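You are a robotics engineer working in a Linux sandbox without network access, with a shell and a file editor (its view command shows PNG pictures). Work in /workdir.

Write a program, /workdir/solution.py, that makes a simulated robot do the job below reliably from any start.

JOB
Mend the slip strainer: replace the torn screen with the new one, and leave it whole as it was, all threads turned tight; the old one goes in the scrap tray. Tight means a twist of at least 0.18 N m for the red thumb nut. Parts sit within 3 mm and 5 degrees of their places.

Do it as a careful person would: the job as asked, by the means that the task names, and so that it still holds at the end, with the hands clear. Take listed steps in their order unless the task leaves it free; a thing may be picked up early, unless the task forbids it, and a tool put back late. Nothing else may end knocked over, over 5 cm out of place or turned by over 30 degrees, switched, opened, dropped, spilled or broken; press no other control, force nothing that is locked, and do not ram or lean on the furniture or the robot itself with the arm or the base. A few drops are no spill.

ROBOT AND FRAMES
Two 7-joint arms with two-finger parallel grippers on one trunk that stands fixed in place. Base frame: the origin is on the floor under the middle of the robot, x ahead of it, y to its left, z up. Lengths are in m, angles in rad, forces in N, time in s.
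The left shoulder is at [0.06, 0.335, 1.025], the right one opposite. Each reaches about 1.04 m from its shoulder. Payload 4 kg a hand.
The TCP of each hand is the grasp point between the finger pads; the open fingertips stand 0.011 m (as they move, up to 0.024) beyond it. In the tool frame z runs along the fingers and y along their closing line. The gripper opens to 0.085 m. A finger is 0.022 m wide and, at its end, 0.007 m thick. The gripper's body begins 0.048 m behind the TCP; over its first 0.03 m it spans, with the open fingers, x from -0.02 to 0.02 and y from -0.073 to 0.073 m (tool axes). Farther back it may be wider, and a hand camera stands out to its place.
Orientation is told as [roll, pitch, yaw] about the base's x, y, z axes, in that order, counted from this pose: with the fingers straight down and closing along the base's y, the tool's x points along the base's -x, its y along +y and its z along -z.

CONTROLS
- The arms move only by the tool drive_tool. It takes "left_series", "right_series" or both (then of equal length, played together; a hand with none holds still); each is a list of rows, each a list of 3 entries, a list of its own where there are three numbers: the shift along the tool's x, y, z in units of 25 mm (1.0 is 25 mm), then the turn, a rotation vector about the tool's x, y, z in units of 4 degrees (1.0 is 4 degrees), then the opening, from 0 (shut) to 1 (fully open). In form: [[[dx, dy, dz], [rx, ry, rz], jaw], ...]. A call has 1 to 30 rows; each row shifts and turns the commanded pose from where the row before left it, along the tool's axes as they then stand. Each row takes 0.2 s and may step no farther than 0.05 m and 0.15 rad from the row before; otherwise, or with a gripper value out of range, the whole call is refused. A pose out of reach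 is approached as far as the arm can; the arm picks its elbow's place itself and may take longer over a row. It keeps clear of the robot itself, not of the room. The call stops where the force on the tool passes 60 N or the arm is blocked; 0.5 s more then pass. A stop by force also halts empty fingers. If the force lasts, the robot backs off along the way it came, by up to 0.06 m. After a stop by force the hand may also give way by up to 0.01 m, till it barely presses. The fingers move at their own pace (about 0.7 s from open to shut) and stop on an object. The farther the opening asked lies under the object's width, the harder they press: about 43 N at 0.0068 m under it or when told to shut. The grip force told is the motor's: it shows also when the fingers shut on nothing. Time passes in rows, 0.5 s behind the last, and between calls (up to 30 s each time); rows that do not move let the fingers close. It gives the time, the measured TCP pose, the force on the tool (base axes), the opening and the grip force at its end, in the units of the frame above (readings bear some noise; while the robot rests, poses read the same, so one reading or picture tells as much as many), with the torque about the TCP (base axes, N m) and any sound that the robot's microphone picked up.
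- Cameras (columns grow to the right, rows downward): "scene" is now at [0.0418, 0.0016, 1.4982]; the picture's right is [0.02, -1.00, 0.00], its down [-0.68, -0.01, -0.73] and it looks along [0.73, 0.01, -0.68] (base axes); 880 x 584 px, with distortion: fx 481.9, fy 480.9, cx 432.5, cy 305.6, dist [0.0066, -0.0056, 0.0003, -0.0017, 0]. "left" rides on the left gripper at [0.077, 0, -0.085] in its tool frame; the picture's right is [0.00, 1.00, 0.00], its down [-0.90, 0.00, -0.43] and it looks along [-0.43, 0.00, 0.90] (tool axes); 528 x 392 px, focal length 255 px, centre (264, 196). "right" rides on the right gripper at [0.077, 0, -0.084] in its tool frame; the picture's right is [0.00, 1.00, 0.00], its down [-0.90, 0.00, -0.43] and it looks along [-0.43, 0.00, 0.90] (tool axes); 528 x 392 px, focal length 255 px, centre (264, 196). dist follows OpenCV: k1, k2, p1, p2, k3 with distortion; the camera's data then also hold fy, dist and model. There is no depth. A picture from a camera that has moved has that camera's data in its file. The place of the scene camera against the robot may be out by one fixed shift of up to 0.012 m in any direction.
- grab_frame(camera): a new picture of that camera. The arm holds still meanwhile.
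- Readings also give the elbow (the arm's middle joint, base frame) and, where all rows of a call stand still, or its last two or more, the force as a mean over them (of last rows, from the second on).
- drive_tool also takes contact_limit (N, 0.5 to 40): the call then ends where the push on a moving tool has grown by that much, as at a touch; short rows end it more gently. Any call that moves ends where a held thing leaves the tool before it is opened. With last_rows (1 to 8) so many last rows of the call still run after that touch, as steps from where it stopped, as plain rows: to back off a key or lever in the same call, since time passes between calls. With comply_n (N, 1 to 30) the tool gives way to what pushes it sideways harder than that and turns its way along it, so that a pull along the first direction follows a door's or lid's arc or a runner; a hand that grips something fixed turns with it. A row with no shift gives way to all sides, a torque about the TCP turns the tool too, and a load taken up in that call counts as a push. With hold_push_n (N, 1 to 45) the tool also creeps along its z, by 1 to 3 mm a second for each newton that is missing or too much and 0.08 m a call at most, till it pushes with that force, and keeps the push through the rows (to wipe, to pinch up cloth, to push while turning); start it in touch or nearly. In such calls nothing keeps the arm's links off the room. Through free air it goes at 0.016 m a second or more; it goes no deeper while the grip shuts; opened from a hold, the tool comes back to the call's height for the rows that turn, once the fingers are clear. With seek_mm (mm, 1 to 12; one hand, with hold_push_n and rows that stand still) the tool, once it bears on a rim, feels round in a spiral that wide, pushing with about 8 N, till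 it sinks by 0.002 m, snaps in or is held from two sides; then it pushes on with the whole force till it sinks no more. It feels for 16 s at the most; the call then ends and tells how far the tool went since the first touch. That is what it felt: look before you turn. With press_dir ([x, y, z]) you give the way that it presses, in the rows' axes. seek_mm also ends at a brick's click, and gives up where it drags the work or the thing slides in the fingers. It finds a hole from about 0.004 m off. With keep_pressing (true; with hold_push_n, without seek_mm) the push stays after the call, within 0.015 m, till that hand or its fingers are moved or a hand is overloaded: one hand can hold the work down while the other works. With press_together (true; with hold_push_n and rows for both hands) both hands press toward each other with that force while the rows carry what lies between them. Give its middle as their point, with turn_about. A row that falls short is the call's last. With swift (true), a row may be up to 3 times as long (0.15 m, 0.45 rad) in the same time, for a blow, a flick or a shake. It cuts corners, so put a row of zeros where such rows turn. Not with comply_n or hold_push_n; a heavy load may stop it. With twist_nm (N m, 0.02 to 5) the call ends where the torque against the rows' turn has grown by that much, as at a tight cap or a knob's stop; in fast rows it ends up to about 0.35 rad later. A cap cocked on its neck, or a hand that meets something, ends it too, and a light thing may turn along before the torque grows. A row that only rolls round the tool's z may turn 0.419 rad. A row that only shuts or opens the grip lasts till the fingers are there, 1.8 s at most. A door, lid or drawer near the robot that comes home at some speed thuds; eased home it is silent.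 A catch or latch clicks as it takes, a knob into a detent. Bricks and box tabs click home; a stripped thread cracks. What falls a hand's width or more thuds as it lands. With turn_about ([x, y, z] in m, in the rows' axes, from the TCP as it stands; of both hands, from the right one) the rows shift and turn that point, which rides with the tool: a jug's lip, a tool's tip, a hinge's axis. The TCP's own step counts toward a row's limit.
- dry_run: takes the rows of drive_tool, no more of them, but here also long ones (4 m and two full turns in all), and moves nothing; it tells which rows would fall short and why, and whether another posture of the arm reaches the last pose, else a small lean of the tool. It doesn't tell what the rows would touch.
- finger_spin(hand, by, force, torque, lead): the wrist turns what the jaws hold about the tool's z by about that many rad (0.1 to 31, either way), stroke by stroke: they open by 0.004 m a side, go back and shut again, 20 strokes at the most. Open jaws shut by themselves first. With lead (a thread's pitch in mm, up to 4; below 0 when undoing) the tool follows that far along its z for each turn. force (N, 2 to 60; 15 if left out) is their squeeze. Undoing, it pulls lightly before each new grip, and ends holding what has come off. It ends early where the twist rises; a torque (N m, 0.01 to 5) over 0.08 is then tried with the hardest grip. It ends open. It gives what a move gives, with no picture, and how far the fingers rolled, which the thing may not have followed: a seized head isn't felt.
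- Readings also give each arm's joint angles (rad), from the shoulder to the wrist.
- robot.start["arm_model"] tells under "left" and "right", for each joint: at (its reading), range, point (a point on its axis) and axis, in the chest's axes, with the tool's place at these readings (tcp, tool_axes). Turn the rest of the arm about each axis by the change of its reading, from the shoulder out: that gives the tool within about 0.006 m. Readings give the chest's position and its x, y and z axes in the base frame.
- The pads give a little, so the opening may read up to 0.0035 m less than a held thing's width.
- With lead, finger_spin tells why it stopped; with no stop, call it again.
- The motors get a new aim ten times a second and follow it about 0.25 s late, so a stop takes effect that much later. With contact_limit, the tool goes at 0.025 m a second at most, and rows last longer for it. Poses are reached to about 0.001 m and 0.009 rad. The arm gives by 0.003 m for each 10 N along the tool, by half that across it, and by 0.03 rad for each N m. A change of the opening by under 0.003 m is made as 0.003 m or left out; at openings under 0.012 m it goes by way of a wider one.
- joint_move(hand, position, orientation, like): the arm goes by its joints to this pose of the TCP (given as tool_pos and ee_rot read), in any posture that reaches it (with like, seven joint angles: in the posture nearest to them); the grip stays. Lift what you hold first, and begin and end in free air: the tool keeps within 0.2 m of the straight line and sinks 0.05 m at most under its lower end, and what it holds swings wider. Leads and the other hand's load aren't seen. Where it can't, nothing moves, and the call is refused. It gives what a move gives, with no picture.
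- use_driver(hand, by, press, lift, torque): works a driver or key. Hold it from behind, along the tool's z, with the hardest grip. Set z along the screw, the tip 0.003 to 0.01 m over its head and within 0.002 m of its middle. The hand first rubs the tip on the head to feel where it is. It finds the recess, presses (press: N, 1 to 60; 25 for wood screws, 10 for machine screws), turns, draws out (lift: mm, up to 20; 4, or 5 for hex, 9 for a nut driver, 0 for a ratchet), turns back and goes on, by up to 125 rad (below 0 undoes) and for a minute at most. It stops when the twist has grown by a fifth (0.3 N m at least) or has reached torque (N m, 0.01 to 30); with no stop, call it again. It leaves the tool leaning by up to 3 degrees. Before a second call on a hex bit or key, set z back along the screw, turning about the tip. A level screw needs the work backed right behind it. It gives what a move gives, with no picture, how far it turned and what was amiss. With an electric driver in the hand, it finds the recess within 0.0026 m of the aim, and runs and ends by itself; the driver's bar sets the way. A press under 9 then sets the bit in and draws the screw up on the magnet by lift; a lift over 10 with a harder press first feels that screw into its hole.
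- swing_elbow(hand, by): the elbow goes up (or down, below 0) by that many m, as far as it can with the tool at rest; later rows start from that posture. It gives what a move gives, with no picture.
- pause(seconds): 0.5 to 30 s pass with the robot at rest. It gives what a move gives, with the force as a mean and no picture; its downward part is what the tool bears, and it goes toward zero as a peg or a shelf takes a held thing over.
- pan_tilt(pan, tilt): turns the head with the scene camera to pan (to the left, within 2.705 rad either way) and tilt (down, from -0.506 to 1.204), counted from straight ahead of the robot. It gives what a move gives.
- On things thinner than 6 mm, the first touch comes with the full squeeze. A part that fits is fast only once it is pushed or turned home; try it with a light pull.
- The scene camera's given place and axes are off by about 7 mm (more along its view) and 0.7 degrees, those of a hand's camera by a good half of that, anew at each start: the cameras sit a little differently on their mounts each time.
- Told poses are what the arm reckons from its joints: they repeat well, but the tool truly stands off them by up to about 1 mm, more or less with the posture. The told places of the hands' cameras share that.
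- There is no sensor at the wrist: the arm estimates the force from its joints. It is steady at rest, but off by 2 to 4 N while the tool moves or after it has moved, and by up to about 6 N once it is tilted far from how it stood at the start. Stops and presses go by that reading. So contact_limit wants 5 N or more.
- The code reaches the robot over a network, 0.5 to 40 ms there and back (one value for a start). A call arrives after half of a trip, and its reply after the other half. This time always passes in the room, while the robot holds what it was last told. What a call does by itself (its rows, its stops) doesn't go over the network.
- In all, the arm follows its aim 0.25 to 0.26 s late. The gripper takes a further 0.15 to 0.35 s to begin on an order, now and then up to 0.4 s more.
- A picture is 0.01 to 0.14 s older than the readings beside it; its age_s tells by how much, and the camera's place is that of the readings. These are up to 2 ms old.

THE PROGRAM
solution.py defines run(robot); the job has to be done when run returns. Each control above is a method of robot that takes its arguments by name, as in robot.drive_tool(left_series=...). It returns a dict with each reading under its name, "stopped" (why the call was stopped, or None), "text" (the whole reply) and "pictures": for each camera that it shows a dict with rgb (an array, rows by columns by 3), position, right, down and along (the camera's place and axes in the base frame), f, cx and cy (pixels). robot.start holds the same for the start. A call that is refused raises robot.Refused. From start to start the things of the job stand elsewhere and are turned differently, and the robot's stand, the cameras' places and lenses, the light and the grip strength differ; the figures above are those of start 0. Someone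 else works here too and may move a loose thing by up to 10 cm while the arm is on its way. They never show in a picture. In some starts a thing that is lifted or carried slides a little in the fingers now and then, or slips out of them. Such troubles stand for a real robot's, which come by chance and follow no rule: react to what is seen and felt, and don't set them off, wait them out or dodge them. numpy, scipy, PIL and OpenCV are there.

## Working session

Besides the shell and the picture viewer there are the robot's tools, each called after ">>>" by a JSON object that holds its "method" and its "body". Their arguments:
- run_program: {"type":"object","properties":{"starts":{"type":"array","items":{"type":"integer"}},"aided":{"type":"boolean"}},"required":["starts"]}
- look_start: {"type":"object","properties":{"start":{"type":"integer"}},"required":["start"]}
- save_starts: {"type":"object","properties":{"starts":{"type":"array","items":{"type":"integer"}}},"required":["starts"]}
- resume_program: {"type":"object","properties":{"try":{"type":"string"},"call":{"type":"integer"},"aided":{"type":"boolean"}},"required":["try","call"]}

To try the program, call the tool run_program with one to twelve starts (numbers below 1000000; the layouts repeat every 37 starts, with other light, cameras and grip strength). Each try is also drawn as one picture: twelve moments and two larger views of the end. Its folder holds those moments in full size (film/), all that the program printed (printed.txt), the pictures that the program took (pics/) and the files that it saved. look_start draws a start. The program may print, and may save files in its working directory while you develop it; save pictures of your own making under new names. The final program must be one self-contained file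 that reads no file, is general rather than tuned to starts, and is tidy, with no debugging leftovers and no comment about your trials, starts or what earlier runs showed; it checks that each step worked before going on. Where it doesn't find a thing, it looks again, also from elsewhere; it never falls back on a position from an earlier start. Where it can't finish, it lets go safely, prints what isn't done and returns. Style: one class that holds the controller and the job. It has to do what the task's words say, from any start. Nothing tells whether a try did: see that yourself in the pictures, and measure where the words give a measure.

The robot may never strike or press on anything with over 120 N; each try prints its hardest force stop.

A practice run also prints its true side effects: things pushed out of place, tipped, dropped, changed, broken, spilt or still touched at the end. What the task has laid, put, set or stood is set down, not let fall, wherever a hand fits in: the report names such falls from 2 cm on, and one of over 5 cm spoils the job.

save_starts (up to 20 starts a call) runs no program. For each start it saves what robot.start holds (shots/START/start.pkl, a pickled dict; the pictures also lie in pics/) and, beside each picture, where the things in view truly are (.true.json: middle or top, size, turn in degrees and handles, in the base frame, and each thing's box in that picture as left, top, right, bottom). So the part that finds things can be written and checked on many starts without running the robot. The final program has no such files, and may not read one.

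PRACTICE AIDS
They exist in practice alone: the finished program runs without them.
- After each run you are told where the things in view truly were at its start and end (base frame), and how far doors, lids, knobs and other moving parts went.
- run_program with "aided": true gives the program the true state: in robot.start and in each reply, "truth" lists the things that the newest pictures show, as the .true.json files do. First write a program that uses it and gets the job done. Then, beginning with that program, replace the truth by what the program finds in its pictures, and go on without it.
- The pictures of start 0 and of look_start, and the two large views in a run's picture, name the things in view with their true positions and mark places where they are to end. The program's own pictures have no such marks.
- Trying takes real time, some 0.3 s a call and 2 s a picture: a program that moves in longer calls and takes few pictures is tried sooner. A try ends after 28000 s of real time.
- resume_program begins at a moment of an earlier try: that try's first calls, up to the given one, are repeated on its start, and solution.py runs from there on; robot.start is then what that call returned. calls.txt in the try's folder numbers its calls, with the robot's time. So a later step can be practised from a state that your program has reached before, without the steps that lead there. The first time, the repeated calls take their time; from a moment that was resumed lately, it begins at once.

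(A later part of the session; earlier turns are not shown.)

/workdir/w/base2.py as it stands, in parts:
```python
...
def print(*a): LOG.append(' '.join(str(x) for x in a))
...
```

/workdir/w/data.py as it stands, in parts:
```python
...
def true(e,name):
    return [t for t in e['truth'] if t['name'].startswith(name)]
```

```bash
cd /workdir; sed -n 330,720p w/main.py
```

```text
        shows = [cv2.pointPolygonTest(window, tuple(pixel), False) > 0 for pixel in project(view, apply(pose, rim))]
        points.append(rim[shows])
        normals.append(-outward[shows])
    return np.vstack(points), np.vstack(normals)


def find_edges(view, pixels, normals, colour, span):
    """Along each normal, the offset of the likeliest edge of that colour within span pixels, and its weight."""
    offsets = np.arange(-span - 3, span + 3.1, 0.5)
    line = pixels[:, None] + offsets[:, None] * normals[:, None]
    sideways = normals[:, None, ::-1] * [1, -1]
    profile = sum(sample(view.image, line + k * sideways) for k in (-1, 0, 1)) / 3

    def at(values, shift):
        return values[:, 6 + shift:len(offsets) - 6 + shift]

    slope = np.linalg.norm(profile[:, 2:] - profile[:, :-2], axis=2)
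    before, here, after = (at(slope, k) for k in (-2, -1, 0))
    contrast = np.linalg.norm(at(profile, 3) - at(profile, -3), axis=2) / (np.linalg.norm(at(profile, 0), axis=2) + 60)
    weight = (here >= before) * (here > after) * ramp(contrast, 0.04, 0.14) * ramp(here, 3, 8)
    weight = weight * at(sample(view.clear, line), 0)
    if colour:
        evidence = sample(view.maps[colour], line)
        weight = weight * ramp(at(evidence, -3) + at(evidence, -5) - at(evidence, 3) - at(evidence, 5), 0.2, 1.2)
    sharpest = here / (cv2.dilate(here, np.ones((1, 11), np.uint8)) + 1e-6)
    row = np.arange(len(pixels))
    best = np.argmax(weight * sharpest * np.exp(-0.7 * (offsets[6:-6] / span) ** 2), axis=1)
    before, here, after = before[row, best], here[row, best], after[row, best]
    fraction = np.clip((after - before) / np.maximum(2 * (2 * here - before - after), 1e-6), -0.5, 0.5)
    return offsets[6 + best] + 0.5 * fraction, weight[row, best]


def guess(part, pose, sigma, axes=np.eye(3)):
    """A pose to be refined; sigma bounds its three shifts and three turns in the given axes."""
    return Record(part=part, pose=pose, sigma=np.array(sigma, float), axes=axes)


def match_edges(views, guesses, poses, span):
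    """Pairs the outline points that each view shows with edges in its picture."""
    matches = []
    for v, view in enumerate(views):
        for g, (item, pose) in enumerate(zip(guesses, poses)):
            for line in item.part.features:
                points, normals = outline(view, pose, line)
                if len(points) and (line.colour or span <= 4):
                    pixels = project(view, apply(pose, points))
                    shows = sample(view.clear, pixels) > 0.9
                    if shows.any():
                        points, normals, pixels = points[shows], normals[shows], pixels[shows]
                        offset, weight = find_edges(view, pixels, normals, line.colour, span)
                        matches.append(Record(view=v, guess=g, points=points, normals=normals, weight=weight,
                                              edge=pixels + offset[:, None] * normals))
    return matches


def fit(views, guesses, spans=(8, 5, 3, 2, 2), mount_sigma=(0,) * 6):
    """Moves the guesses, and with mount_sigma the camera on its mount, until the outlines lie on the pictures'
    edges. Rates each guess and returns the camera's correction."""
    sigma = np.concatenate([item.sigma for item in guesses] + [mount_sigma])
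    free = np.flatnonzero(sigma)
    starts, cameras = [item.pose for item in guesses], [view.pose for view in views]
    x = np.zeros(len(sigma))

    def placed(values):
        moves = values.reshape(-1, 6)
        correction = nudged(np.eye(4), moves[-1])
        return ([nudged(start, move, item.axes) for start, move, item in zip(starts, moves, guesses)],
                [camera @ correction for camera in cameras])

    def misses(values):
        poses, eyes = placed(values)
        return np.concatenate([((project(views[m.view], apply(poses[m.guess], m.points), eyes[m.view]) - m.edge)
                                * m.normals).sum(axis=1) for m in matches])

    for span in spans:
        matches = match_edges(views, guesses, placed(x)[0], span)
        if not matches:
            break
        weights = np.concatenate([m.weight for m in matches])
        base, miss = x.copy(), misses(x)
        jacobian = np.stack([(misses(x + 1e-5 * np.eye(len(x))[k]) - miss) / 1e-5 * sigma[k] for k in free], axis=1)
        for scale in np.geomspace(span, max(span / 6, 0.4), 8):
            left = miss + jacobian @ ((x - base)[free] / sigma[free])
            trust = 0.3 * weights / (1 + (left / scale) ** 2) ** 2 / max(scale, 1)
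            normal = jacobian.T @ (jacobian * trust[:, None]) + np.eye(len(free))
            x[free] -= sigma[free] * np.linalg.solve(normal, jacobian.T @ (trust * left) + x[free] / sigma[free])
        for view, eye in zip(views, placed(x)[1]):
            view.pose = eye
    for item, pose in zip(guesses, placed(x)[0]):
        item.pose = pose if item.part.symmetry else pose @ frame(yaw=-heading(np.linalg.inv(item.pose) @ pose))
        rate(views, item)
    return nudged(np.eye(4), x[-6:])


def rate(views, item):
    """Sets how well the pictures bear a guess out. Hidden stretches of outline count neither for nor against it."""
    found = denied = total = 0.0
    for view in views:
        for line in item.part.features:
            points, normals = outline(view, item.pose, line)
            if not len(points):
                continue
            pixels = project(view, apply(item.pose, points))
            offset, weight = find_edges(view, pixels, normals, line.colour, 2)
            hit = weight * (np.abs(offset) < 1.3)
            found, total = found + hit.sum(), total + len(points)
            if line.colour not in (None, 'darker'):
                against = np.maximum(sample(view.maps['table'], pixels - 2.5 * normals),
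                                     0.5 * sample(view.maps[line.colour], pixels + 2.5 * normals))
                denied += ((1 - hit) * against * sample(view.clear, pixels)).sum()
    item.seen, item.agreement = found / max(total, 1), found / (found + denied + 1)
    item.merit = item.seen * item.agreement ** 2
    item.good = found > 14 and item.seen > 0.14 and item.agreement > 0.7


def scan(view, part, poses, shifts, step, count=4):
    """The few best of all these poses, each moved by each shift, by the colours on either side of their outlines."""
    peaks = []
    for pose in poses:
        score = np.zeros(len(shifts))
        lines = [line for line in part.features if line.colour not in (None, 'darker')]
        outlines = [outline(view, pose, line) for line in lines]
        thin = max(sum(len(points) for points, _ in outlines) // 70, 1)
        for line, (points, normals) in zip(lines, outlines):
            if len(points):
                points, across = apply(pose, points[::thin]), step * normals[::thin] @ view.pose[:3, :2].T
                for block_start in range(0, len(shifts), 5000):
                    batch = slice(block_start, block_start + 5000)
                    inner, outer = (project(view, shifts[batch, None] + points + k * across) for k in (-1, 1))
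                    contrast = sample(view.maps[line.colour], inner) - sample(view.maps[line.colour], outer)
                    score[batch] += (contrast * sample(view.clear, inner) * sample(view.clear, outer)).sum(axis=1)
        score *= thin / max(sum(len(points) for points, _ in outlines), 1)
        for _ in range(count):
            best = np.argmax(score)
            peaks.append((score[best], shifted(pose, shifts[best])))
            score[np.linalg.norm(shifts - shifts[best], axis=1) < 0.02] = -1
    chosen = []
    for score, pose in sorted(peaks, key=lambda peak: -peak[0]):
        if score > 0.08 and len(chosen) < count and all(distance(pose, other) > 0.015 or turn(pose, other) > 0.2
                                                        for other in chosen):
            chosen.append(pose)
    return chosen


def best_fit(views, guesses, spans):
    """The best borne out of these rival guesses, or None."""
    for item in guesses:
        fit(views, [item], spans)
    return max((item for item in guesses if item.good), key=lambda item: item.merit, default=None)


def cell_of(points):
    index = np.round((points[..., :2] - CELLS[0, 0]) / CELL).astype(int)
    return tuple(np.moveaxis(np.clip(index, 0, np.array(CELLS.shape[:2]) - 1), -1, 0))


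def footprint(corners):
    mask = np.zeros(CELLS.shape[:2], np.uint8)
    cv2.fillConvexPoly(mask, cv2.convexHull(np.stack(cell_of(corners)[::-1], axis=1).astype(np.int32)), 1)
    return mask


def widened(layer, radius):
    size = 2 * round(radius / CELL) + 1
    return cv2.dilate(layer, cv2.getStructuringElement(cv2.MORPH_ELLIPSE, (size, size)))


class StrainerRepair:
    """The controller and the job. InterruptedError ends one attempt at a step, RuntimeError the whole job."""

    def __init__(self, robot):
        self.robot = robot
        self.state = dict(robot.start)
        self.opening = {hand: FULL_OPENING for hand in SIDES}
        self.mounts = {camera: np.eye(4) for camera in MOUNT_SIGMA}
        self.hand = None
        self.load, self.hold = None, None
        self.bare = np.zeros(CELLS.shape[:2], np.uint8)
        self.ceiling = np.full(CELLS.shape[:2], TALLEST_STRANGER, np.float32)
        self.stand, self.tray, self.bridge = make_stand(), make_tray(), make_bridge()
        self.torn, self.new = make_screen('torn screen', 'yellow'), make_screen('new screen', 'green')
        self.nuts = [make_nut('first thumb nut'), make_nut('second thumb nut')]
        self.parts = [self.stand, self.tray, self.bridge, self.torn, self.new] + self.nuts
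        self.torn.seat = self.new.seat = frame(SCREEN_SEAT * UP)
        self.bridge.seat = frame(BRIDGE_SEAT * UP)
        for nut, x in zip(self.nuts, (-STUD_SPAN, STUD_SPAN)):
            nut.seat = frame([x, 0, NUT_SEAT])
        self.mounted = [self.torn, self.bridge] + self.nuts

    # The job

    def run(self):
        first, second = self.nuts
        job = [('find the parts', self.survey),
               ('take off the first thumb nut', lambda: self.take_off(first)),
               ('take off the second thumb nut', lambda: self.take_off(second)),
               ('lift off the brush bridge', lambda: self.transfer(self.bridge, 'table')),
               ('put the torn screen in the scrap tray', lambda: self.transfer(self.torn, 'tray')),
               ('fit the new screen', lambda: self.transfer(self.new, 'seat')),
               ('put the brush bridge back', lambda: self.transfer(self.bridge, 'seat')),
               ('tighten the second thumb nut', lambda: self.put_on(second)),
               ('tighten the first thumb nut', lambda: self.put_on(first)),
               ('check the result', self.inspect)]
        try:
            while job:
                job[0][1]()
                job.pop(0)
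            print('The strainer is mended and the torn screen lies in the scrap tray.')
        except (RuntimeError, InterruptedError, self.robot.Refused) as trouble:
            print(f'Stopped: {trouble}. Not done: {"; ".join(name for name, _ in job)}.')
        self.withdraw()

    def survey(self):
        """Finds the parts, calibrates the three cameras on the strainer and maps the table."""
        for hand in SIDES:
            self.use(hand)
        self.park()
        strainer = assembly(self.stand, self.mounted)
        for pan, tilt in ((0.08, 0.82), (-0.3, 0.82), (0.45, 0.82), (0.08, 0.6)):
            self.call('pan_tilt', pan=pan, tilt=tilt)
            overview = self.look('scene')
            if found := self.search([overview], strainer, frame([0.68, 0.05, TABLE]), (0.24, 0.45)):
                break
        else:
            raise RuntimeError('the strainer is nowhere to be seen')
        self.move_stand(found.pose)
        views = [view for hand in SIDES for view in self.calibrate(hand, strainer)]
        self.align(overview)
        for view in views + [overview]:
            self.chart(view)
        for part in (self.tray, self.new):
            found = self.search([overview], part, frame([0.7, 0, TABLE + part.foot]), (0.26, 0.55))
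            if found:
                part.pose = found.pose
            else:
                self.find(part)
        for nut in self.nuts:
            nut.hand = min(SIDES, key=lambda hand: np.linalg.norm(nut.pose[:3, 3] - shoulder(hand)))

    def take_off(self, nut):
        """Spins a thumb nut off its stud and sets it on the table."""
        self.use(nut.hand)
        self.travel(shifted(self.spinning_pose(nut), 0.03 * UP), nut.opening)
        for _ in range(8):
            self.straddle(nut)
            stop = self.spin(-1, force=30, torque=0.6)[0]
            if 'come off' in stop:
                break
        else:
            raise RuntimeError(f'the {nut.name} does not come off')
        self.grip(0.0)
        self.mounted.remove(nut)
        self.load, self.hold = nut, FINGERS_DOWN @ frame(-0.019 * UP)
        self.transfer(nut, 'table')

    def put_on(self, nut):
        """Sets a thumb nut on its stud and spins it down until it is tight."""
        for _ in range(3):
            self.transfer(nut, 'seat')
            for _ in range(8):
                self.straddle(nut)
                stop = self.spin(1, force=25, torque=TIGHTENING_TORQUE)[0]
                if 'torque asked' in stop and self.is_tight(nut):
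                    return
                if stop:
                    break
            self.take_off(nut)
        raise RuntimeError(f'the {nut.name} does not run down its thread')

    def is_tight(self, nut):
        """Whether the nut is down on the bridge and a fresh grip meets the tightening torque at once."""
        self.straddle(nut)
        if nut.pose[2, 3] > TABLE + NUT_SEAT + 0.002:
            return False
        for _ in range(3):
            stop, rolled = self.spin(1, force=25, torque=TIGHTENING_TORQUE)
            if 'torque asked' in stop and rolled < 1.0:
                return True
        return False

    def inspect(self):
        """Looks the finished strainer and the tray over."""
        self.look_at(self.stand)
        for part, destination in ((self.new, 'seat'), (self.bridge, 'seat'), (self.torn, 'tray')):
            if not self.has_arrived(part, destination):
                raise RuntimeError(f'the {part.name} is not in its place')

    def withdraw(self):
        """Sets down whatever is still held and takes the hand away."""
        for action in (lambda: self.load and self.place(self.load, 'table'), self.park):
            try:
                action()
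            except (RuntimeError, InterruptedError, self.robot.Refused) as trouble:
                print(f'While withdrawing: {trouble}.')

    # Threads

    def spinning_pose(self, nut):
        """The hand upright over the nut's stud, its fingertips just short of the nut's underside."""
        place = apply(self.stand.pose, nut.seat[:3, 3])
        place[2] = np.clip(nut.pose[2, 3], place[2], place[2] + 0.01) + 0.018
        return hand_pose(place, middle_yaw(self.hand, place))

    def straddle(self, nut):
        """Centres the open fingers on a nut that is on its stud."""
        self.opening[self.hand] = nut.opening
        tool = self.tool()
        self.move(shifted(self.spinning_pose(nut), [0, 0, max(tool[2, 3] - self.spinning_pose(nut)[2, 3], 0)]), unwind=True)
        for _ in range(2):
            view = self.look()
            self.track_stand([view])
            seat = self.stand.pose @ nut.seat
            rivals = [guess(nut, seat @ frame(z * UP, yaw), [0.0007, 0.0007, 0.004, 0, 0, 0.3])
                      for z in (0.001, 0.006) for yaw in steps(np.pi / 12, np.pi / 12)]
            found = best_fit([view], rivals, (6, 4, 3, 2))
            if not found:
                raise RuntimeError(f'the {nut.name} is not on its stud')
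            nut.pose = found.pose
            goal = self.spinning_pose(nut)
            goal[:2, 3] = (goal[:2, 3] + nut.pose[:2, 3]) / 2
            far = distance(goal, self.tool()) > 0.01
            self.move(shifted(goal, (self.tool()[2, 3] - goal[2, 3]) * UP), exact=True)
            self.lower(goal)
            if not far:
                break

    def spin(self, sense, force, torque):
        """One run of strokes on a nut; returns why it stopped and how far the fingers rolled."""
        reply = self.call('finger_spin', hand=self.hand, by=31 * sense, force=force, torque=torque,
                          lead=THREAD_PITCH_MM * sense)
        self.opening[self.hand] = self.width()
        rolled = reply['text'].partition('fingers rolled:')[2].split()
        return reply['stopped'] or '', abs(float(rolled[0])) if rolled else 0.0

    # Picking and placing

    def transfer(self, part, destination):
        """Brings a part to its 'seat', the 'tray' or the 'table', starting afresh when something goes wrong."""
        for _ in range(7):
            try:
                goal = destination
                if self.load is not part:
                    goal = self.pick(part, destination)
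                goal = self.place(part, goal)
                if goal == destination and self.has_arrived(part, destination):
                    if destination == 'seat':
                        self.mounted.append(part)
                    return
            except InterruptedError as trouble:
                print(f'Trying again: {trouble}.')
                if self.load is None:
                    self.find(part)
        raise RuntimeError(f'the {part.name} could not be brought to the {destination}')

    def has_arrived(self, part, destination):
        if destination == 'table':
            return True
        if destination == 'tray':
            return np.abs(apply(np.linalg.inv(self.tray.pose), part.pose[:3, 3])).max() < 0.035
        seat = self.seat(part)
        askew = abs(wrap(2 * (heading(part.pose) - heading(seat)))) / 2 if part is self.bridge else 0
        slack = 0.1 if part in self.nuts else 0.04
        return distance(part.pose, seat) < 0.003 and lean(part.pose) < slack and askew < 0.04

    def pick(self, part, destination):
        """Grasps a part so that it can go on to its destination, else to the table. Returns which of the two."""
        for _ in range(5):
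            cost, hand, grasp = self.plan(part, destination)
            if cost >= HOPELESS and destination != 'table':
                destination = 'table'
                cost, hand, grasp = self.plan(part, destination)
            if cost >= HOPELESS:
                raise RuntimeError(f'no hand can take the {part.name} where it lies')
            self.use(hand)
            if self.close_in(part, grasp):
                break
        else:
            raise InterruptedError(f'the {part.name} does not stay where it was seen')
        self.grip(0.0)
        if not part.width[0] < self.width() < part.width[1]:
            self.grip(part.opening)
            self.move(shifted(self.tool(), part.hover * UP), pace=0.01)
            raise InterruptedError(f'the fingers missed the {part.name}')
        if part in self.mounted:
            self.mounted.remove(part)
        self.load, self.hold = part, np.linalg.inv(self.tool()) @ part.pose
        return destination

    def close_in(self, part, grasp):
        """Comes down to the grasp in stages, looking at each. False if the part turns out to lie elsewhere."""
        planned = part.pose
```

```bash
cd /workdir; sed -n 720,1250p w/main.py
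```

```text
        planned = part.pose
        self.travel(within_reach(self.hand, shifted(part.pose @ grasp, (part.hover + 0.06) * UP)), part.opening)
        for height in (part.hover, 0.0, None):
            before = part.pose
            if not self.track(part, self.look()):
                raise InterruptedError(f'the {part.name} is not where it was')
            if distance(part.pose, planned) > 0.02 or turn(part.pose, planned) > 0.45:
                return False
            if height is None:
                return distance(part.pose, before) < 0.004
            if height:
                self.move(shifted(part.pose @ grasp, height * UP), pace=0.015, exact=True)
            else:
                self.move(shifted(part.pose @ grasp, part.hover * UP), exact=True)
                self.lower(part.pose @ grasp)

    def place(self, part, destination):
        """Carries the held part to its destination, or to the table if it can't go there as it is held,
        sets it down by touch and looks where it has ended up. Returns where it went."""
        self.move(shifted(self.tool(), min(part.entry + 0.005, part.lift) * UP), pace=0.006)
        self.watch_load()
        for attempt in range(4):
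            cost, goal = self.choose_goal(part, destination, self.hand, np.linalg.inv(self.hold))
            if destination != 'table' and (cost >= HOPELESS or attempt == 3):
                destination = 'table'
                cost, goal = self.choose_goal(part, destination, self.hand, np.linalg.inv(self.hold))
            if self.set_down(part, destination, goal):
                break
        part.pose = self.tool() @ self.hold
        self.load = None
        self.grip(part.opening)
        self.move(shifted(self.tool(), part.hover * UP), pace=0.01)
        view = self.look()
        if destination == 'seat':
            self.track_stand([view])
        if not self.track(part, view):
            raise InterruptedError(f'the {part.name} is not where it was set down')
        return destination

    def set_down(self, part, destination, goal):
        """Lowers the held part onto the goal. False, with the part lifted again, if it doesn't get there."""
        base = {'seat': self.stand, 'tray': self.tray, 'table': Record(pose=np.eye(4))}[destination]
        relative = np.linalg.inv(base.pose) @ goal
        entry = part.entry if destination == 'seat' else 0.012

        def aim(height):
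            return shifted(base.pose @ relative, height * UP) @ np.linalg.inv(self.hold)

        self.travel(within_reach(self.hand, aim(part.lift if destination == 'seat' else 0.05)))
        views = []
        for _ in range(4):
            before = aim(entry)
            views.append(self.watch_load())
            if destination == 'seat':
                self.track_stand(views)
            elif destination == 'tray':
                self.track(self.tray, views[-1])
            if distance(before, aim(entry)) > 0.02 or turn(before, aim(entry)) > 0.15:
                return False
            if distance(self.tool(), aim(entry)) < (0.001 if destination == 'seat' else 0.004):
                break
            self.move(shifted(aim(entry), max(self.tool()[2, 3] - aim(entry)[2, 3], 0) * UP), pace=0.01)
            self.lower(aim(entry), strict=False)
        self.move(aim(entry), exact=True)
        self.move(aim(-0.008), pace=0.0015, contact_limit=6)
        self.watch_load()
        for felt_for in (False, True):
            if (self.tool() @ self.hold)[2, 3] < goal[2, 3] + (0.0028 if destination == 'seat' else 0.01):
                return True
            if destination == 'seat' and not felt_for:
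                self.drive([self.rest()] * 3, hold_push_n=8, seek_mm=3, press_dir=(-self.tool()[2, :3]).tolist())
                self.watch_load()
        self.move(shifted(self.tool(), entry * UP), pace=0.006)
        self.watch_load()
        return False

    # Planning

    def seat(self, part):
        """Where the part is let go on the stand; a nut then still has its thread to run down."""
        return shifted(self.stand.pose @ part.seat, NUT_LEAD_IN * UP * (part in self.nuts))

    def goals(self, part, destination):
        """The poses in which the part may be set down, each with a cost."""
        if destination == 'table':
            return self.free_spots(part)
        if part is self.bridge:
            return [(0.0, self.seat(part)), (6.0, self.seat(part) @ frame(yaw=np.pi))]
        middle = self.seat(part) if destination == 'seat' else shifted(self.tray.pose, (TRAY_FLOOR + part.foot) * UP)
        return [(0.0, middle @ frame(yaw=angle)) for angle in np.arange(24) * np.pi / 12]

    def free_spots(self, part):
        """Bare places on the table with room around them, near the part's seat and out of the later steps' way."""
        blocked = ~self.bare_table()
        for other in self.parts:
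            if other is not part and other.pose is not None:
                blocked |= widened(footprint(apply(other.pose, np.vstack(other.solids))), 0.005) > 0
        room = cv2.distanceTransform((~blocked).astype(np.uint8), cv2.DIST_L2, 5) * CELL
        places = CELLS[::2, ::2][room[::2, ::2] > 0.015]
        home = self.seat(part)[:2, 3]
        reach = np.min([np.linalg.norm(places - shoulder(hand)[:2], axis=1) for hand in SIDES
                        if part.hand in (None, hand)], axis=0)
        base = 8 * np.linalg.norm(places - home, axis=1) + 25 * np.maximum(reach - 0.64, 0)
        if part is not self.new and self.new not in self.mounted:
            base += 30 * np.maximum(0.15 - np.linalg.norm(places - self.new.pose[:2, 3], axis=1), 0)
        spots = []
        for yaw in np.arange(24) * np.pi / 12:
            edge = apply(frame(yaw=yaw), self.body_points(part))[:, :2]
            gap = room[cell_of(places[:, None] + edge)].min(axis=1)
            cost = base + 60 * np.maximum(0.05 - gap, 0) + 1500 * np.maximum(0.018 - gap, 0)
            for _ in range(min(8, len(places))):
                best = np.argmin(cost)
                spots.append((cost[best], frame([*places[best], TABLE + part.foot], yaw)))
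                cost[np.linalg.norm(places - places[best], axis=1) < 0.04] = np.inf
        return sorted(spots, key=lambda spot: spot[0])

    def plan(self, part, destination):
        """The cheapest hand and grasp for taking the part from where it lies to the destination."""
        goals, terrain, points = self.goals(part, destination), self.terrain(part), gripper_points(part.opening)
        starts = sorted(((self.strain(hand, part.pose @ grasp, part.lift, terrain, points) + 0.5 * (hand != self.hand),
                          hand, grasp) for hand in SIDES for grasp in part.grasps), key=lambda start: start[0])
        best = (HOPELESS, None, None)
        for cost, hand, grasp in starts:
            if destination == 'seat' and part.hand not in (None, hand):
                continue
            for extra, goal in goals:
                if cost + extra < best[0]:
                    total = cost + extra + self.strain(hand, goal @ grasp, part.lift, terrain, points)
                    best = min(best, (total, hand, grasp), key=lambda plan: plan[0])
        return best

    def choose_goal(self, part, destination, hand, grasp):
        terrain, points = self.terrain(part), gripper_points(part.opening)
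        return min(((extra + self.strain(hand, goal @ grasp, part.lift, terrain, points)
                     + 0.1 * turn(goal @ grasp, self.tool()), goal) for extra, goal in self.goals(part, destination)),
                   key=lambda choice: choice[0])

    def strain(self, hand, tool, lift, terrain, points):
        """What speaks against a hand pose: reach, wrist travel, lean and nearness to other things."""
        offset = wrist_offset(hand, tool)
        stretch = max(np.linalg.norm(offset), np.linalg.norm(offset + lift * UP))
        wind = abs(wrap(heading(tool @ FINGERS_DOWN) - middle_yaw(hand, tool[:3, 3])))
        tilt = lean(tool @ FINGERS_DOWN)
        if stretch > FULL_REACH or wind > 2.5 or tilt > 1.15:
            return HOPELESS
        placed = apply(tool, points)
        cells = cell_of(placed)
        close, near = (np.maximum(layer[cells] - placed[:, 2], 0).max() for layer in terrain)
        return (100 * max(stretch - EASY_REACH, 0) + 0.3 * wind ** 2 + 3 * tilt ** 2 + 2 * tilt
                + min(1000 * close, 12 + 100 * close) + min(60 * near, 2))

    @staticmethod
    def body_points(part):
        corners = np.vstack([solid[::max(len(solid) // 16, 1)] for solid in part.solids])
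        return np.vstack([corners * [k, k, 1] for k in (1, 0.75, 0.5, 0.25)])

    # The map of the table

    def chart(self, view):
        """Enters what a view shows of bare table, and how high things can be where it shows none."""
        table = cv2.medianBlur(view.maps['table'], 5) * view.clear
        table = cv2.erode(table, np.ones((3, 3), np.uint8))
        for height in np.arange(0, TALLEST_STRANGER, 0.01):
            free = sample(table, project(view, np.dstack([CELLS, np.full(self.bare.shape, TABLE + height)]))) > 0.5
            self.ceiling[free] = np.minimum(self.ceiling[free], height)
        self.bare = (self.ceiling == 0).astype(np.uint8)

    def bare_table(self):
        return cv2.morphologyEx(self.bare, cv2.MORPH_CLOSE, np.ones((3, 3), np.uint8)) > 0

    def terrain(self, without):
        """The height of everything but one part over each cell, with a narrow and with a wide margin."""
        bare = self.bare_table()
        solid = cv2.morphologyEx(bare.astype(np.uint8), cv2.MORPH_OPEN, np.ones((7, 7), np.uint8))
        top = footprint(CELLS[solid > 0])
        strange = (cv2.erode(top, np.ones((5, 5), np.uint8)) > 0) & ~bare
        known = np.full(bare.shape, TABLE, np.float32)
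        for part in self.parts:
            for corners in part.solids if part.pose is not None else ():
                corners = apply(part.pose, corners)
                mask = footprint(corners)
                strange &= widened(mask, 0.015) == 0
                if part is not without:
                    known = np.maximum(known, mask * np.float32(corners[:, 2].max()))
        strange = cv2.morphologyEx(strange.astype(np.uint8), cv2.MORPH_OPEN, np.ones((2, 2), np.uint8))
        heights = np.maximum(known, TABLE + strange * np.maximum(self.ceiling, LOWEST_STRANGER))
        return widened(heights, 0.005), widened(heights, 0.02)

    # Seeing

    def look(self, camera=None):
        camera = camera or self.hand
        picture = self.call('grab_frame', camera=camera)['pictures'][camera]
        fingers = [apply(self.tool(), solid) for solid in finger_solids(self.width())] if camera in SIDES else ()
        return make_view(picture, self.mounts[camera], fingers)

    def calibrate(self, hand, strainer):
        """Views the strainer from several sides and solves for its pose and the hand camera's mount together."""
        self.use(hand)
        views = []
        for wind, height, pitch in ((1.5, 0.22, 0.0), (-0.3, 0.25, 0.35), (-1.2, 0.21, 0.0), (-2.4, 0.22, -0.25)):
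            place = self.stand.pose[:3, 3] + height * UP
            self.move(within_reach(hand, hand_pose(place, middle_yaw(hand, place) + SIDES[hand] * wind, pitch), 0.715),
                      unwind=True)
            views.append(self.look())
        sightings = [found for view in views if (found := self.search([view], strainer, self.stand.pose, (0.14, 0.14)))]
        if not sightings:
            raise RuntimeError(f'the {hand} hand does not see the strainer')
        whole = guess(strainer, max(sightings, key=lambda found: found.merit).pose, [0.02, 0.02, 0, 0, 0, 0.1])
        self.mounts[hand] = fit(views, [whole], (16, 12, 8, 6, 4), MOUNT_SIGMA[hand])
        pieces = [guess(part, whole.pose @ (np.eye(4) if part is self.stand else part.seat), [0.002, 0.002, 0, 0, 0, 0.02])
                  for part in (self.stand, self.torn, self.bridge)]
        self.mounts[hand] = self.mounts[hand] @ fit(views, pieces, (5, 4, 3, 2, 2), MOUNT_SIGMA[hand])
        if not (pieces[0].good and pieces[1].good):
            raise RuntimeError(f'the views of the {hand} hand do not agree')
        self.move_stand(pieces[0].pose)
        return views

    def align(self, overview):
        """Corrects the scene camera so that it sees the strainer where the hands saw it."""
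        strainer = assembly(self.stand, self.mounted)
        found = self.search([overview], strainer, self.stand.pose, (0.06, 0.06))
        if found:
            before = overview.pose
            overview.pose = shifted(before, (self.stand.pose - found.pose)[:3, 3])
            fit([overview], [guess(strainer, self.stand.pose, [0] * 6)], (3, 2, 2), MOUNT_SIGMA['scene'])
            self.mounts['scene'] = np.linalg.inv(before) @ overview.pose

    def search(self, views, part, around, extent):
        """The best fit of the part, standing at the height of that pose within the extent around it, or None."""
        step = np.clip(4 * distance(views[-1].pose, around) / views[-1].focal[0], 0.003, 0.007)
        shifts = np.stack(np.meshgrid(steps(extent[0], step), steps(extent[1], step), [0.0]), -1).reshape(-1, 3)
        yaws = steps(part.symmetry / 2, np.pi / 12 if part in self.nuts else np.pi / 36)[:-1] if part.symmetry else [0]
        poses = scan(views[-1], part, [frame(around[:3, 3], heading(around) + yaw) for yaw in yaws], shifts, step)
        poses = [pose for pose in poses if not self.is_twin(part, pose)]
        return best_fit(views, [guess(part, pose, [0.01, 0.01, 0, 0, 0, 0.15]) for pose in poses], (10, 6, 4, 3, 2, 2))

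    def standing(self, part, place, yaw=0.0):
        """The part's pose when it stands upright at that place, on the table or on the tray's floor."""
        in_tray = part is not self.tray and np.abs(apply(np.linalg.inv(self.tray.pose), [*place, TABLE])).max() < 0.08
        return frame([*place, TABLE + TRAY_FLOOR * in_tray + part.foot], yaw)

    def is_twin(self, part, pose):
        return part in self.nuts and any(distance(nut.pose, pose) < 0.02 for nut in self.nuts if nut is not part)

    def move_stand(self, pose):
        """Takes over a new pose of the stand for it and for what is mounted on it."""
        for part in self.mounted:
            part.pose = pose @ (part.seat if part.pose is None else np.linalg.inv(self.stand.pose) @ part.pose)
        self.stand.pose = pose

    def track_stand(self, views):
        """Refines the stand's pose, and seeks it further off if these views speak against it."""
        found = guess(self.stand, self.stand.pose, [0.002, 0.002, 0, 0, 0, 0.01])
        fit(views, [found], (6, 4, 3, 2, 2))
        if found.agreement < 0.85:
            other = self.search(views[-1:], self.stand, self.stand.pose, (0.13, 0.13))
            if other and other.merit > 1.3 * found.merit:
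                found = other
        if found.good:
            self.move_stand(found.pose)
        return found.good

    def track(self, part, view):
        """Finds the part in a view, at or near where it was. Returns whether it is there."""
        if part is self.stand:
            return self.track_stand([view])
        if part in self.mounted:
            self.track_stand([view])
        level = self.standing(part, part.pose[:2, 3], heading(part.pose))
        if distance(part.pose, level) < 0.004 and lean(part.pose) < 0.1:
            rivals = [best_fit([view], [guess(part, level, [0.005, 0.005, 0, 0, 0, 0.1])], (8, 5, 3, 2, 2)),
                      self.search([view], part, level, (0.13, 0.13))]
        else:
            rivals = [best_fit([view], [guess(part, part.pose, [0.003, 0.003, 0.002, 0.02, 0.02, 0.05])], (8, 5, 3, 2, 2))]
        found = max((rival for rival in rivals if rival), key=lambda rival: rival.merit, default=None)
        if found:
            part.pose = found.pose
        return found is not None

    def look_at(self, part, height=0.24):
        """Takes a hand's view of a part from above and tracks the part in it."""
        place = np.array([*part.pose[:2, 3], TABLE + height])
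        self.use(min(SIDES, key=lambda hand: np.linalg.norm(place - shoulder(hand)) - 0.05 * (hand == self.hand)))
        pose = hand_pose(place, azimuth(self.hand, place) + np.pi, 0.4)
        self.travel(within_reach(self.hand, shifted(pose, -0.07 * pose[:3, 0]), 0.715), FULL_OPENING)
        view = self.look()
        self.chart(view)
        return self.track(part, view)

    def find(self, part):
        """Looks for a part from above where it was last, then all over the table."""
        if part.pose is not None:
            if self.look_at(part):
                return
            part.pose = self.standing(part, part.pose[:2, 3], heading(part.pose))
            if self.look_at(part):
                return
        self.park()
        found = self.search([self.look('scene')], part, frame([0.7, 0, TABLE + part.foot]), (0.26, 0.55))
        places = [found.pose[:2, 3]] if found else []
        for x, y in places + [(x, y) for y in (0.3, 0.08, -0.14, -0.36) for x in (0.62, 0.8)]:
            part.pose = self.standing(part, (x, y))
            if self.look_at(part):
                return
        raise RuntimeError(f'the {part.name} is nowhere to be seen')

    def watch_load(self):
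        """Measures how the held part lies in the fingers now, and returns the view."""
        part, tool = self.load, self.tool()
        view = self.look()
        sigma = [0.005, 0.001, 0.005, 0.03, 0.15, 0.3 if part in self.nuts else 0.05]
        expected = tool @ self.hold
        pads = tool @ frame([0, 0, 0.012])
        swings = [pads @ frame(pitch=angle) @ np.linalg.inv(pads) @ expected for angle in steps(0.8, 0.08)]
        slides = np.stack(np.meshgrid(steps(0.015, 0.003), [0.0], steps(0.015, 0.003)), -1).reshape(-1, 3)
        poses = [expected] + scan(view, part, swings, slides @ tool[:3, :3].T, 0.002)
        found = best_fit([view], [guess(part, pose, sigma, tool[:3, :3]) for pose in poses], (14, 10, 7, 5, 3, 2, 2))
        if found:
            self.hold = np.linalg.inv(tool) @ found.pose
        part.pose = tool @ self.hold
        return view

    # Moving

    def call(self, control, **arguments):
        reply = getattr(self.robot, control)(**arguments)
        self.state.update(reply)
        return reply

    def tool(self):
        roll, pitch, yaw = self.state[f'{self.hand}_ee_rot']
        return hand_pose(self.state[f'{self.hand}_tool_pos'], yaw, pitch, roll)

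    def width(self):
        return max(self.state[f'{self.hand}_grip_width'], 0.0)

    def rest(self):
        return [[0, 0, 0], [0, 0, 0], min(self.opening[self.hand] / FULL_OPENING, 1.0)]

    def use(self, hand):
        """Makes this the working hand; the other one waits out of the way."""
        if self.hand not in (None, hand):
            self.park()
        self.hand = hand

    def park(self):
        side = SIDES[self.hand]
        self.travel(hand_pose([0.33, 0.47 * side, 1.1], 1.2 * side))

    def drive(self, rows, **options):
        """Plays the rows and returns why they stopped early, if they did. Notices the loss of a held part."""
        stop = None
        for first in range(0, len(rows), 30):
            stop = self.call('drive_tool', **{f'{self.hand}_series': rows[first:first + 30]}, **options)['stopped']
            if self.load and self.width() < self.load.width[0]:
                part, self.load = self.load, None
                part.pose = self.tool() @ self.hold
                raise InterruptedError(f'the {part.name} slipped out of the fingers')
            if stop:
                break
        return stop

    def grip(self, opening):
        self.opening[self.hand] = opening
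        self.drive([self.rest()] * 5)

    def path(self, start, goal, pace, unwind):
        """Poses along the straight way to the goal. With unwind, the wrist goes round the way its range allows."""
        hand = self.hand
        wound = SIDES[hand] * self.state[f'{hand}_joint angles'][6]
        first = hand_angles(start, middle_yaw(hand, start[:3, 3]) - wound)
        last = hand_angles(goal, middle_yaw(hand, goal[:3, 3]) if unwind else first[0])
        count = int(np.ceil(max(distance(start, goal) / pace, np.linalg.norm(last - first) / min(5 * pace, 0.13), 1)))
        return [within_reach(hand, hand_pose(start[:3, 3] + (goal - start)[:3, 3] * k, *(first + (last - first) * k)))
                for k in np.arange(1, count + 1) / count]

    def move(self, goal, pace=0.025, unwind=False, exact=False, **options):
        """Moves straight to the goal, by pace a row. With options it returns the stop; else it makes sure to arrive."""
        goal = within_reach(self.hand, goal)
        for attempt in range(4):
            poses = [self.tool()] + self.path(self.tool(), goal, pace, unwind and not attempt)
            shifts = [np.linalg.inv(before) @ after for before, after in zip(poses, poses[1:])]
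            rows = [[(shift[:3, 3] / 0.025).tolist(), (Rotation.from_matrix(shift[:3, :3]).as_rotvec() / np.radians(4)).tolist(),
                     self.rest()[2]] for shift in shifts]
            if options:
                return self.drive(rows, **options)
            stop = self.drive(rows + [self.rest()] * 2)
            if stop and 'left the tool' not in stop:
                raise InterruptedError(f'the {self.hand} hand was stopped on its way')
            miss, twist = distance(self.tool(), goal), turn(self.tool(), goal)
            if (miss < 0.0007 and twist < 0.006) or (miss < 0.004 and twist < 0.03 and (attempt or not exact)):
                return None
        raise InterruptedError(f'the {self.hand} hand does not reach its goal')

    def lower(self, goal, strict=True):
        """Goes down to the goal gently. At a touch it stops and, if strict, backs off and gives the attempt up."""
        start = self.tool()
        if distance(start, goal) > 0.002 and self.move(goal, pace=0.005, contact_limit=8):
            if distance(self.tool(), goal) > 0.003:
                if not strict:
                    return
                self.move(start, pace=0.01)
                raise InterruptedError(f'the {self.hand} hand met something on its way down')
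        self.move(goal, exact=True)

    def travel(self, goal, opening=None):
        """Goes up, across and down to the goal, high enough for the hand and its load to clear everything."""
        start = self.tool()
        points = gripper_points(max(opening or 0, self.width()))
        if self.load:
            points = np.vstack([points, apply(self.hold, self.body_points(self.load))])
        heights = self.terrain(self.load)[1] if self.bare.any() else np.full(self.bare.shape, TABLE + 0.16)
        level = max(start[2, 3], goal[2, 3])
        for pose in [start] + self.path(start, goal, 0.02, True):
            placed = apply(pose, points)
            level = max(level, pose[2, 3] + (heights[cell_of(placed)] - placed[:, 2]).max() + 0.012)
        if level > start[2, 3] + 0.003:
            self.move(shifted(start, (level - start[2, 3]) * UP), pace=0.015)
        if opening is not None:
            self.opening[self.hand] = opening
        self.move(shifted(goal, (level - goal[2, 3]) * UP), unwind=True)
        if level > goal[2, 3] + 0.003:
            if self.load:
                self.watch_load()
            self.move(goal, pace=0.015)


def run(robot):
    StrainerRepair(robot).run()
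```

```bash
cd /workdir; cat w/ed.py w/mont.py w/data.py; cat w/t10.py; ls w runs; ls runs/007_start0 | head -20
```

```text
def edit(*pairs,f='w/main.py'):
    s=open(f).read()
    for a,b in zip(pairs[::2],pairs[1::2]):
        assert s.count(a)==1,(s.count(a),a)
        s=s.replace(a,b)
    open(f,'w').write(s)
def between(a,b,new,f='w/main.py'):
    s=open(f).read(); assert s.count(a)==1,(s.count(a),a)
    i=s.index(a); j=s.index(b,i+len(a)); open(f,'w').write(s[:i]+new+s[j:])
import sys,cv2,numpy as np
def mont(files,out,cols=3,scale=1.0):
    ims=[cv2.imread(f) if isinstance(f,str) else f for f in files]
    ims=[cv2.resize(i,None,fx=scale,fy=scale,interpolation=cv2.INTER_AREA if scale<1 else cv2.INTER_CUBIC) for i in ims]
    h=max(i.shape[0] for i in ims);w=max(i.shape[1] for i in ims)
    rows=(len(ims)+cols-1)//cols
    M=np.zeros((rows*h,cols*w,3),np.uint8)
    for k,i in enumerate(ims):
        M[k//cols*h:k//cols*h+i.shape[0],k%cols*w:k%cols*w+i.shape[1]]=i
    cv2.imwrite(out,M)
if __name__=='__main__':
    mont(sys.argv[4:],sys.argv[1],int(sys.argv[2]),float(sys.argv[3]))
import pickle,glob,cv2,re,numpy as np
def load(d):
    L=pickle.load(open(d+'/log.pkl','rb'))
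    for e in L: e['pic']['rgb']=cv2.imdecode(e['pic']['rgb'],1)
    if 'left_tool_pos' in L[0]['state']: return L
    calls=[int(l.split()[0]) for l in open(d+'/calls.txt') if 'grab_frame' in l]
    try: txt=open(d+'/log.txt').read()
    except: txt=open(d+'/printed.txt').read()
    rows=[(int(m[1]),m[2],eval(m[3]),eval(m[4]),float(m[5])) for m in re.finditer(r'^\s*(\d+) ([lr]) .*? t [\d.]+ (\[.*?\]) (\[.*?\]) .*? w ([-\d.]+)',txt,re.M)]
    for e,n in zip(L,calls):
        for k,h,p,a,w in rows:
            if k<n:
                h={'l':'left','r':'right'}[h]; e['state'].update({h+'_tool_pos':p,h+'_ee_rot':a,h+'_grip_width':w})
    return L
def true(e,name):
    return [t for t in e['truth'] if t['name'].startswith(name)]
import sys,time,glob; sys.path.insert(0,'w')
from data import *; from mont import mont; import main as M; from main import *
np.set_printoptions(suppress=True,precision=3)
class Off(StrainerRepair):
    def move(s,*a,**k): pass
    def travel(s,*a,**k): pass
    def call(s,*a,**k): pass
    def look(s,camera=None):
        c=camera or s.hand; e=s.Q[c].pop(0); s.state.update(e['state'])
        return make_view(e['pic'],s.mounts[c],[apply(s.tool(),x) for x in finger_solids(s.width())] if c in SIDES else ())
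    def find(s,part): print('FIND',part.name); part.pose=frame(true(s.L[0],part.name[:3])[0]['centre'])
def mapim(j):
    h=j.terrain(None)[0]-TABLE; im=cv2.applyColorMap(np.clip(h/0.28*255,0,255).astype(np.uint8),cv2.COLORMAP_JET); im[(h<=0)&j.bare_table()]=(90,140,90); im[(h<=0)&~j.bare_table()]=60
    return cv2.resize(im[::-1,::-1][10:150,50:250],None,fx=2.3,fy=2.3,interpolation=cv2.INTER_NEAREST)
if __name__=='__main__':
  ims=[]
  for d in sorted(glob.glob('runs/006_*')):
    L=load(d); j=Off(Record(start={})); j.L=L; j.Q={c:[e for e in L if e['cam']==c and e['tag'] in('cal','scene')] for c in('left','right','scene')}
    t=time.time()
    try: j.survey()
    except RuntimeError as e: print(d,e); continue
    def err(p,n):
        t=[t for e in L for t in true(e,n)][0]; return np.round((p.pose[:2,3]-t.get('centre',t.get('top'))[:2])*1000,1).tolist()
    out=[d[-7:],'%.0fs'%(time.time()-t),'stand',err(j.stand,'str'),'new',err(j.new,'new'),'tray',err(j.tray,'mend'),'|']; t=time.time()
    for part,dest in [(j.nuts[0],'table'),(j.nuts[1],'table'),(j.bridge,'table'),(j.torn,'tray'),(j.new,'seat'),(j.bridge,'seat'),(j.nuts[1],'seat'),(j.nuts[0],'seat')]:
        if part in j.nuts and dest=='table': c,h,g=0,part.hand,part.grasps[0]
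        else: c,h,g=j.plan(part,dest)
        if h is None: out.append('NONE '+part.name); continue
        j.hand=h; c2,goal=j.choose_goal(part,dest,h,g); part.pose=goal
        out.append('%s%.1f/%.2f'%(h[0],c or c2,lean(g@FINGERS_DOWN)))
        if part in j.mounted: j.mounted.remove(part)
        if dest=='seat': j.mounted.append(part)
        if part is j.torn: ims.append(mapim(j))
    print(*out,'%.0fs'%(time.time()-t))
  mont(ims,'w/a.png',4,1)
runs:
003_start0
004_start0
005_start0
006_start1
006_start14
006_start16
006_start20
006_start21
006_start26
006_start3
006_start30
006_start31
006_start32
006_start34
006_start7
007_start0
007_start111
007_start148
007_start185
007_start222
007_start259
007_start37
007_start74

w:
a.png
b.png
base0.py
base1.py
base2.py
data.py
dv.py
ed.py
main.py
mont.py
t1.py
t10.py
t2.py
t3.py
t4.py
t5.py
t6.py
t7.py
t8.py
t9.py
vis.py
calls.txt
film
film.png
log.pkl
log.txt
pics
printed.txt
solution.py
```

```bash
cd /workdir; python3 - <<'E'
import json,glob
f=sorted(glob.glob('shots/0/**/*.true.json',recursive=True))
print(f)
print(open(f[-1]).read()[:3500])
E
```

```text
['shots/0/pics/000_left.true.json', 'shots/0/pics/000_right.true.json', 'shots/0/pics/000_scene.true.json']
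{"time_s": 0.0, "things": [{"name": "strainer stand", "centre": [0.599, 0.046, 0.811], "size": [0.21, 0.13, 0.142], "yaw": -90.0, "tilt": 0, "foot_top_z": [0.74, 0.882], "box": [362, 340, 475, 421]}, {"name": "new screen", "centre": [0.769, 0.131, 0.76], "size": [0.115, 0.115, 0.04], "yaw": 48.0, "tilt": 0, "foot_top_z": [0.74, 0.78], "box": [360, 297, 410, 342]}, {"name": "brush bridge", "centre": [0.599, 0.046, 0.853], "size": [0.2, 0.088, 0.082], "yaw": -90.0, "tilt": 0, "foot_top_z": [0.812, 0.894], "box": [361, 334, 475, 379]}, {"name": "red thumb nut", "centre": [0.599, 0.131, 0.876], "size": [0.028, 0.028, 0.016], "yaw": -90.0, "tilt": 0, "foot_top_z": [0.868, 0.884], "box": [360, 335, 378, 351]}, {"name": "red thumb nut", "centre": [0.599, -0.039, 0.876], "size": [0.028, 0.028, 0.016], "yaw": -90.0, "tilt": 0, "foot_top_z": [0.868, 0.884], "box": [458, 336, 475, 353]}, {"name": "torn screen", "centre": [0.599, 0.046, 0.827], "size": [0.115, 0.115, 0.04], "yaw": -90.0, "tilt": 0, "foot_top_z": [0.807, 0.847], "box": [386, 332, 450, 393]}, {"name": "mend scrap", "top": [0.65, -0.228, 0.744], "size": [0.164, 0.164], "yaw": -90.0}, {"name": "square rod", "centre": [0.605, 0.324, 0.781], "size": [0.01, 0.01, 0.07], "yaw": -90.0, "tilt": 0, "foot_top_z": [0.746, 0.816], "box": [266, 361, 279, 383]}, {"name": "square rod", "centre": [0.605, 0.36, 0.781], "size": [0.01, 0.01, 0.07], "yaw": -90.0, "tilt": 0, "foot_top_z": [0.746, 0.816], "box": [246, 360, 260, 382]}, {"name": "square rod", "centre": [0.605, 0.396, 0.781], "size": [0.01, 0.01, 0.07], "yaw": -90.0, "tilt": 0, "foot_top_z": [0.746, 0.816], "box": [227, 360, 242, 382]}, {"name": "rod block", "centre": [0.605, 0.36, 0.752], "size": [0.115, 0.046, 0.024], "yaw": -90.0, "tilt": 0, "foot_top_z": [0.74, 0.764], "box":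 [223, 370, 291, 397]}, {"name": "upturned bud vase", "centre": [0.745, 0.36, 0.799], "size": [0.056, 0.056, 0.106], "yaw": -90.0, "tilt": 0, "foot_top_z": [0.746, 0.852], "box": [258, 297, 273, 314]}]}
```

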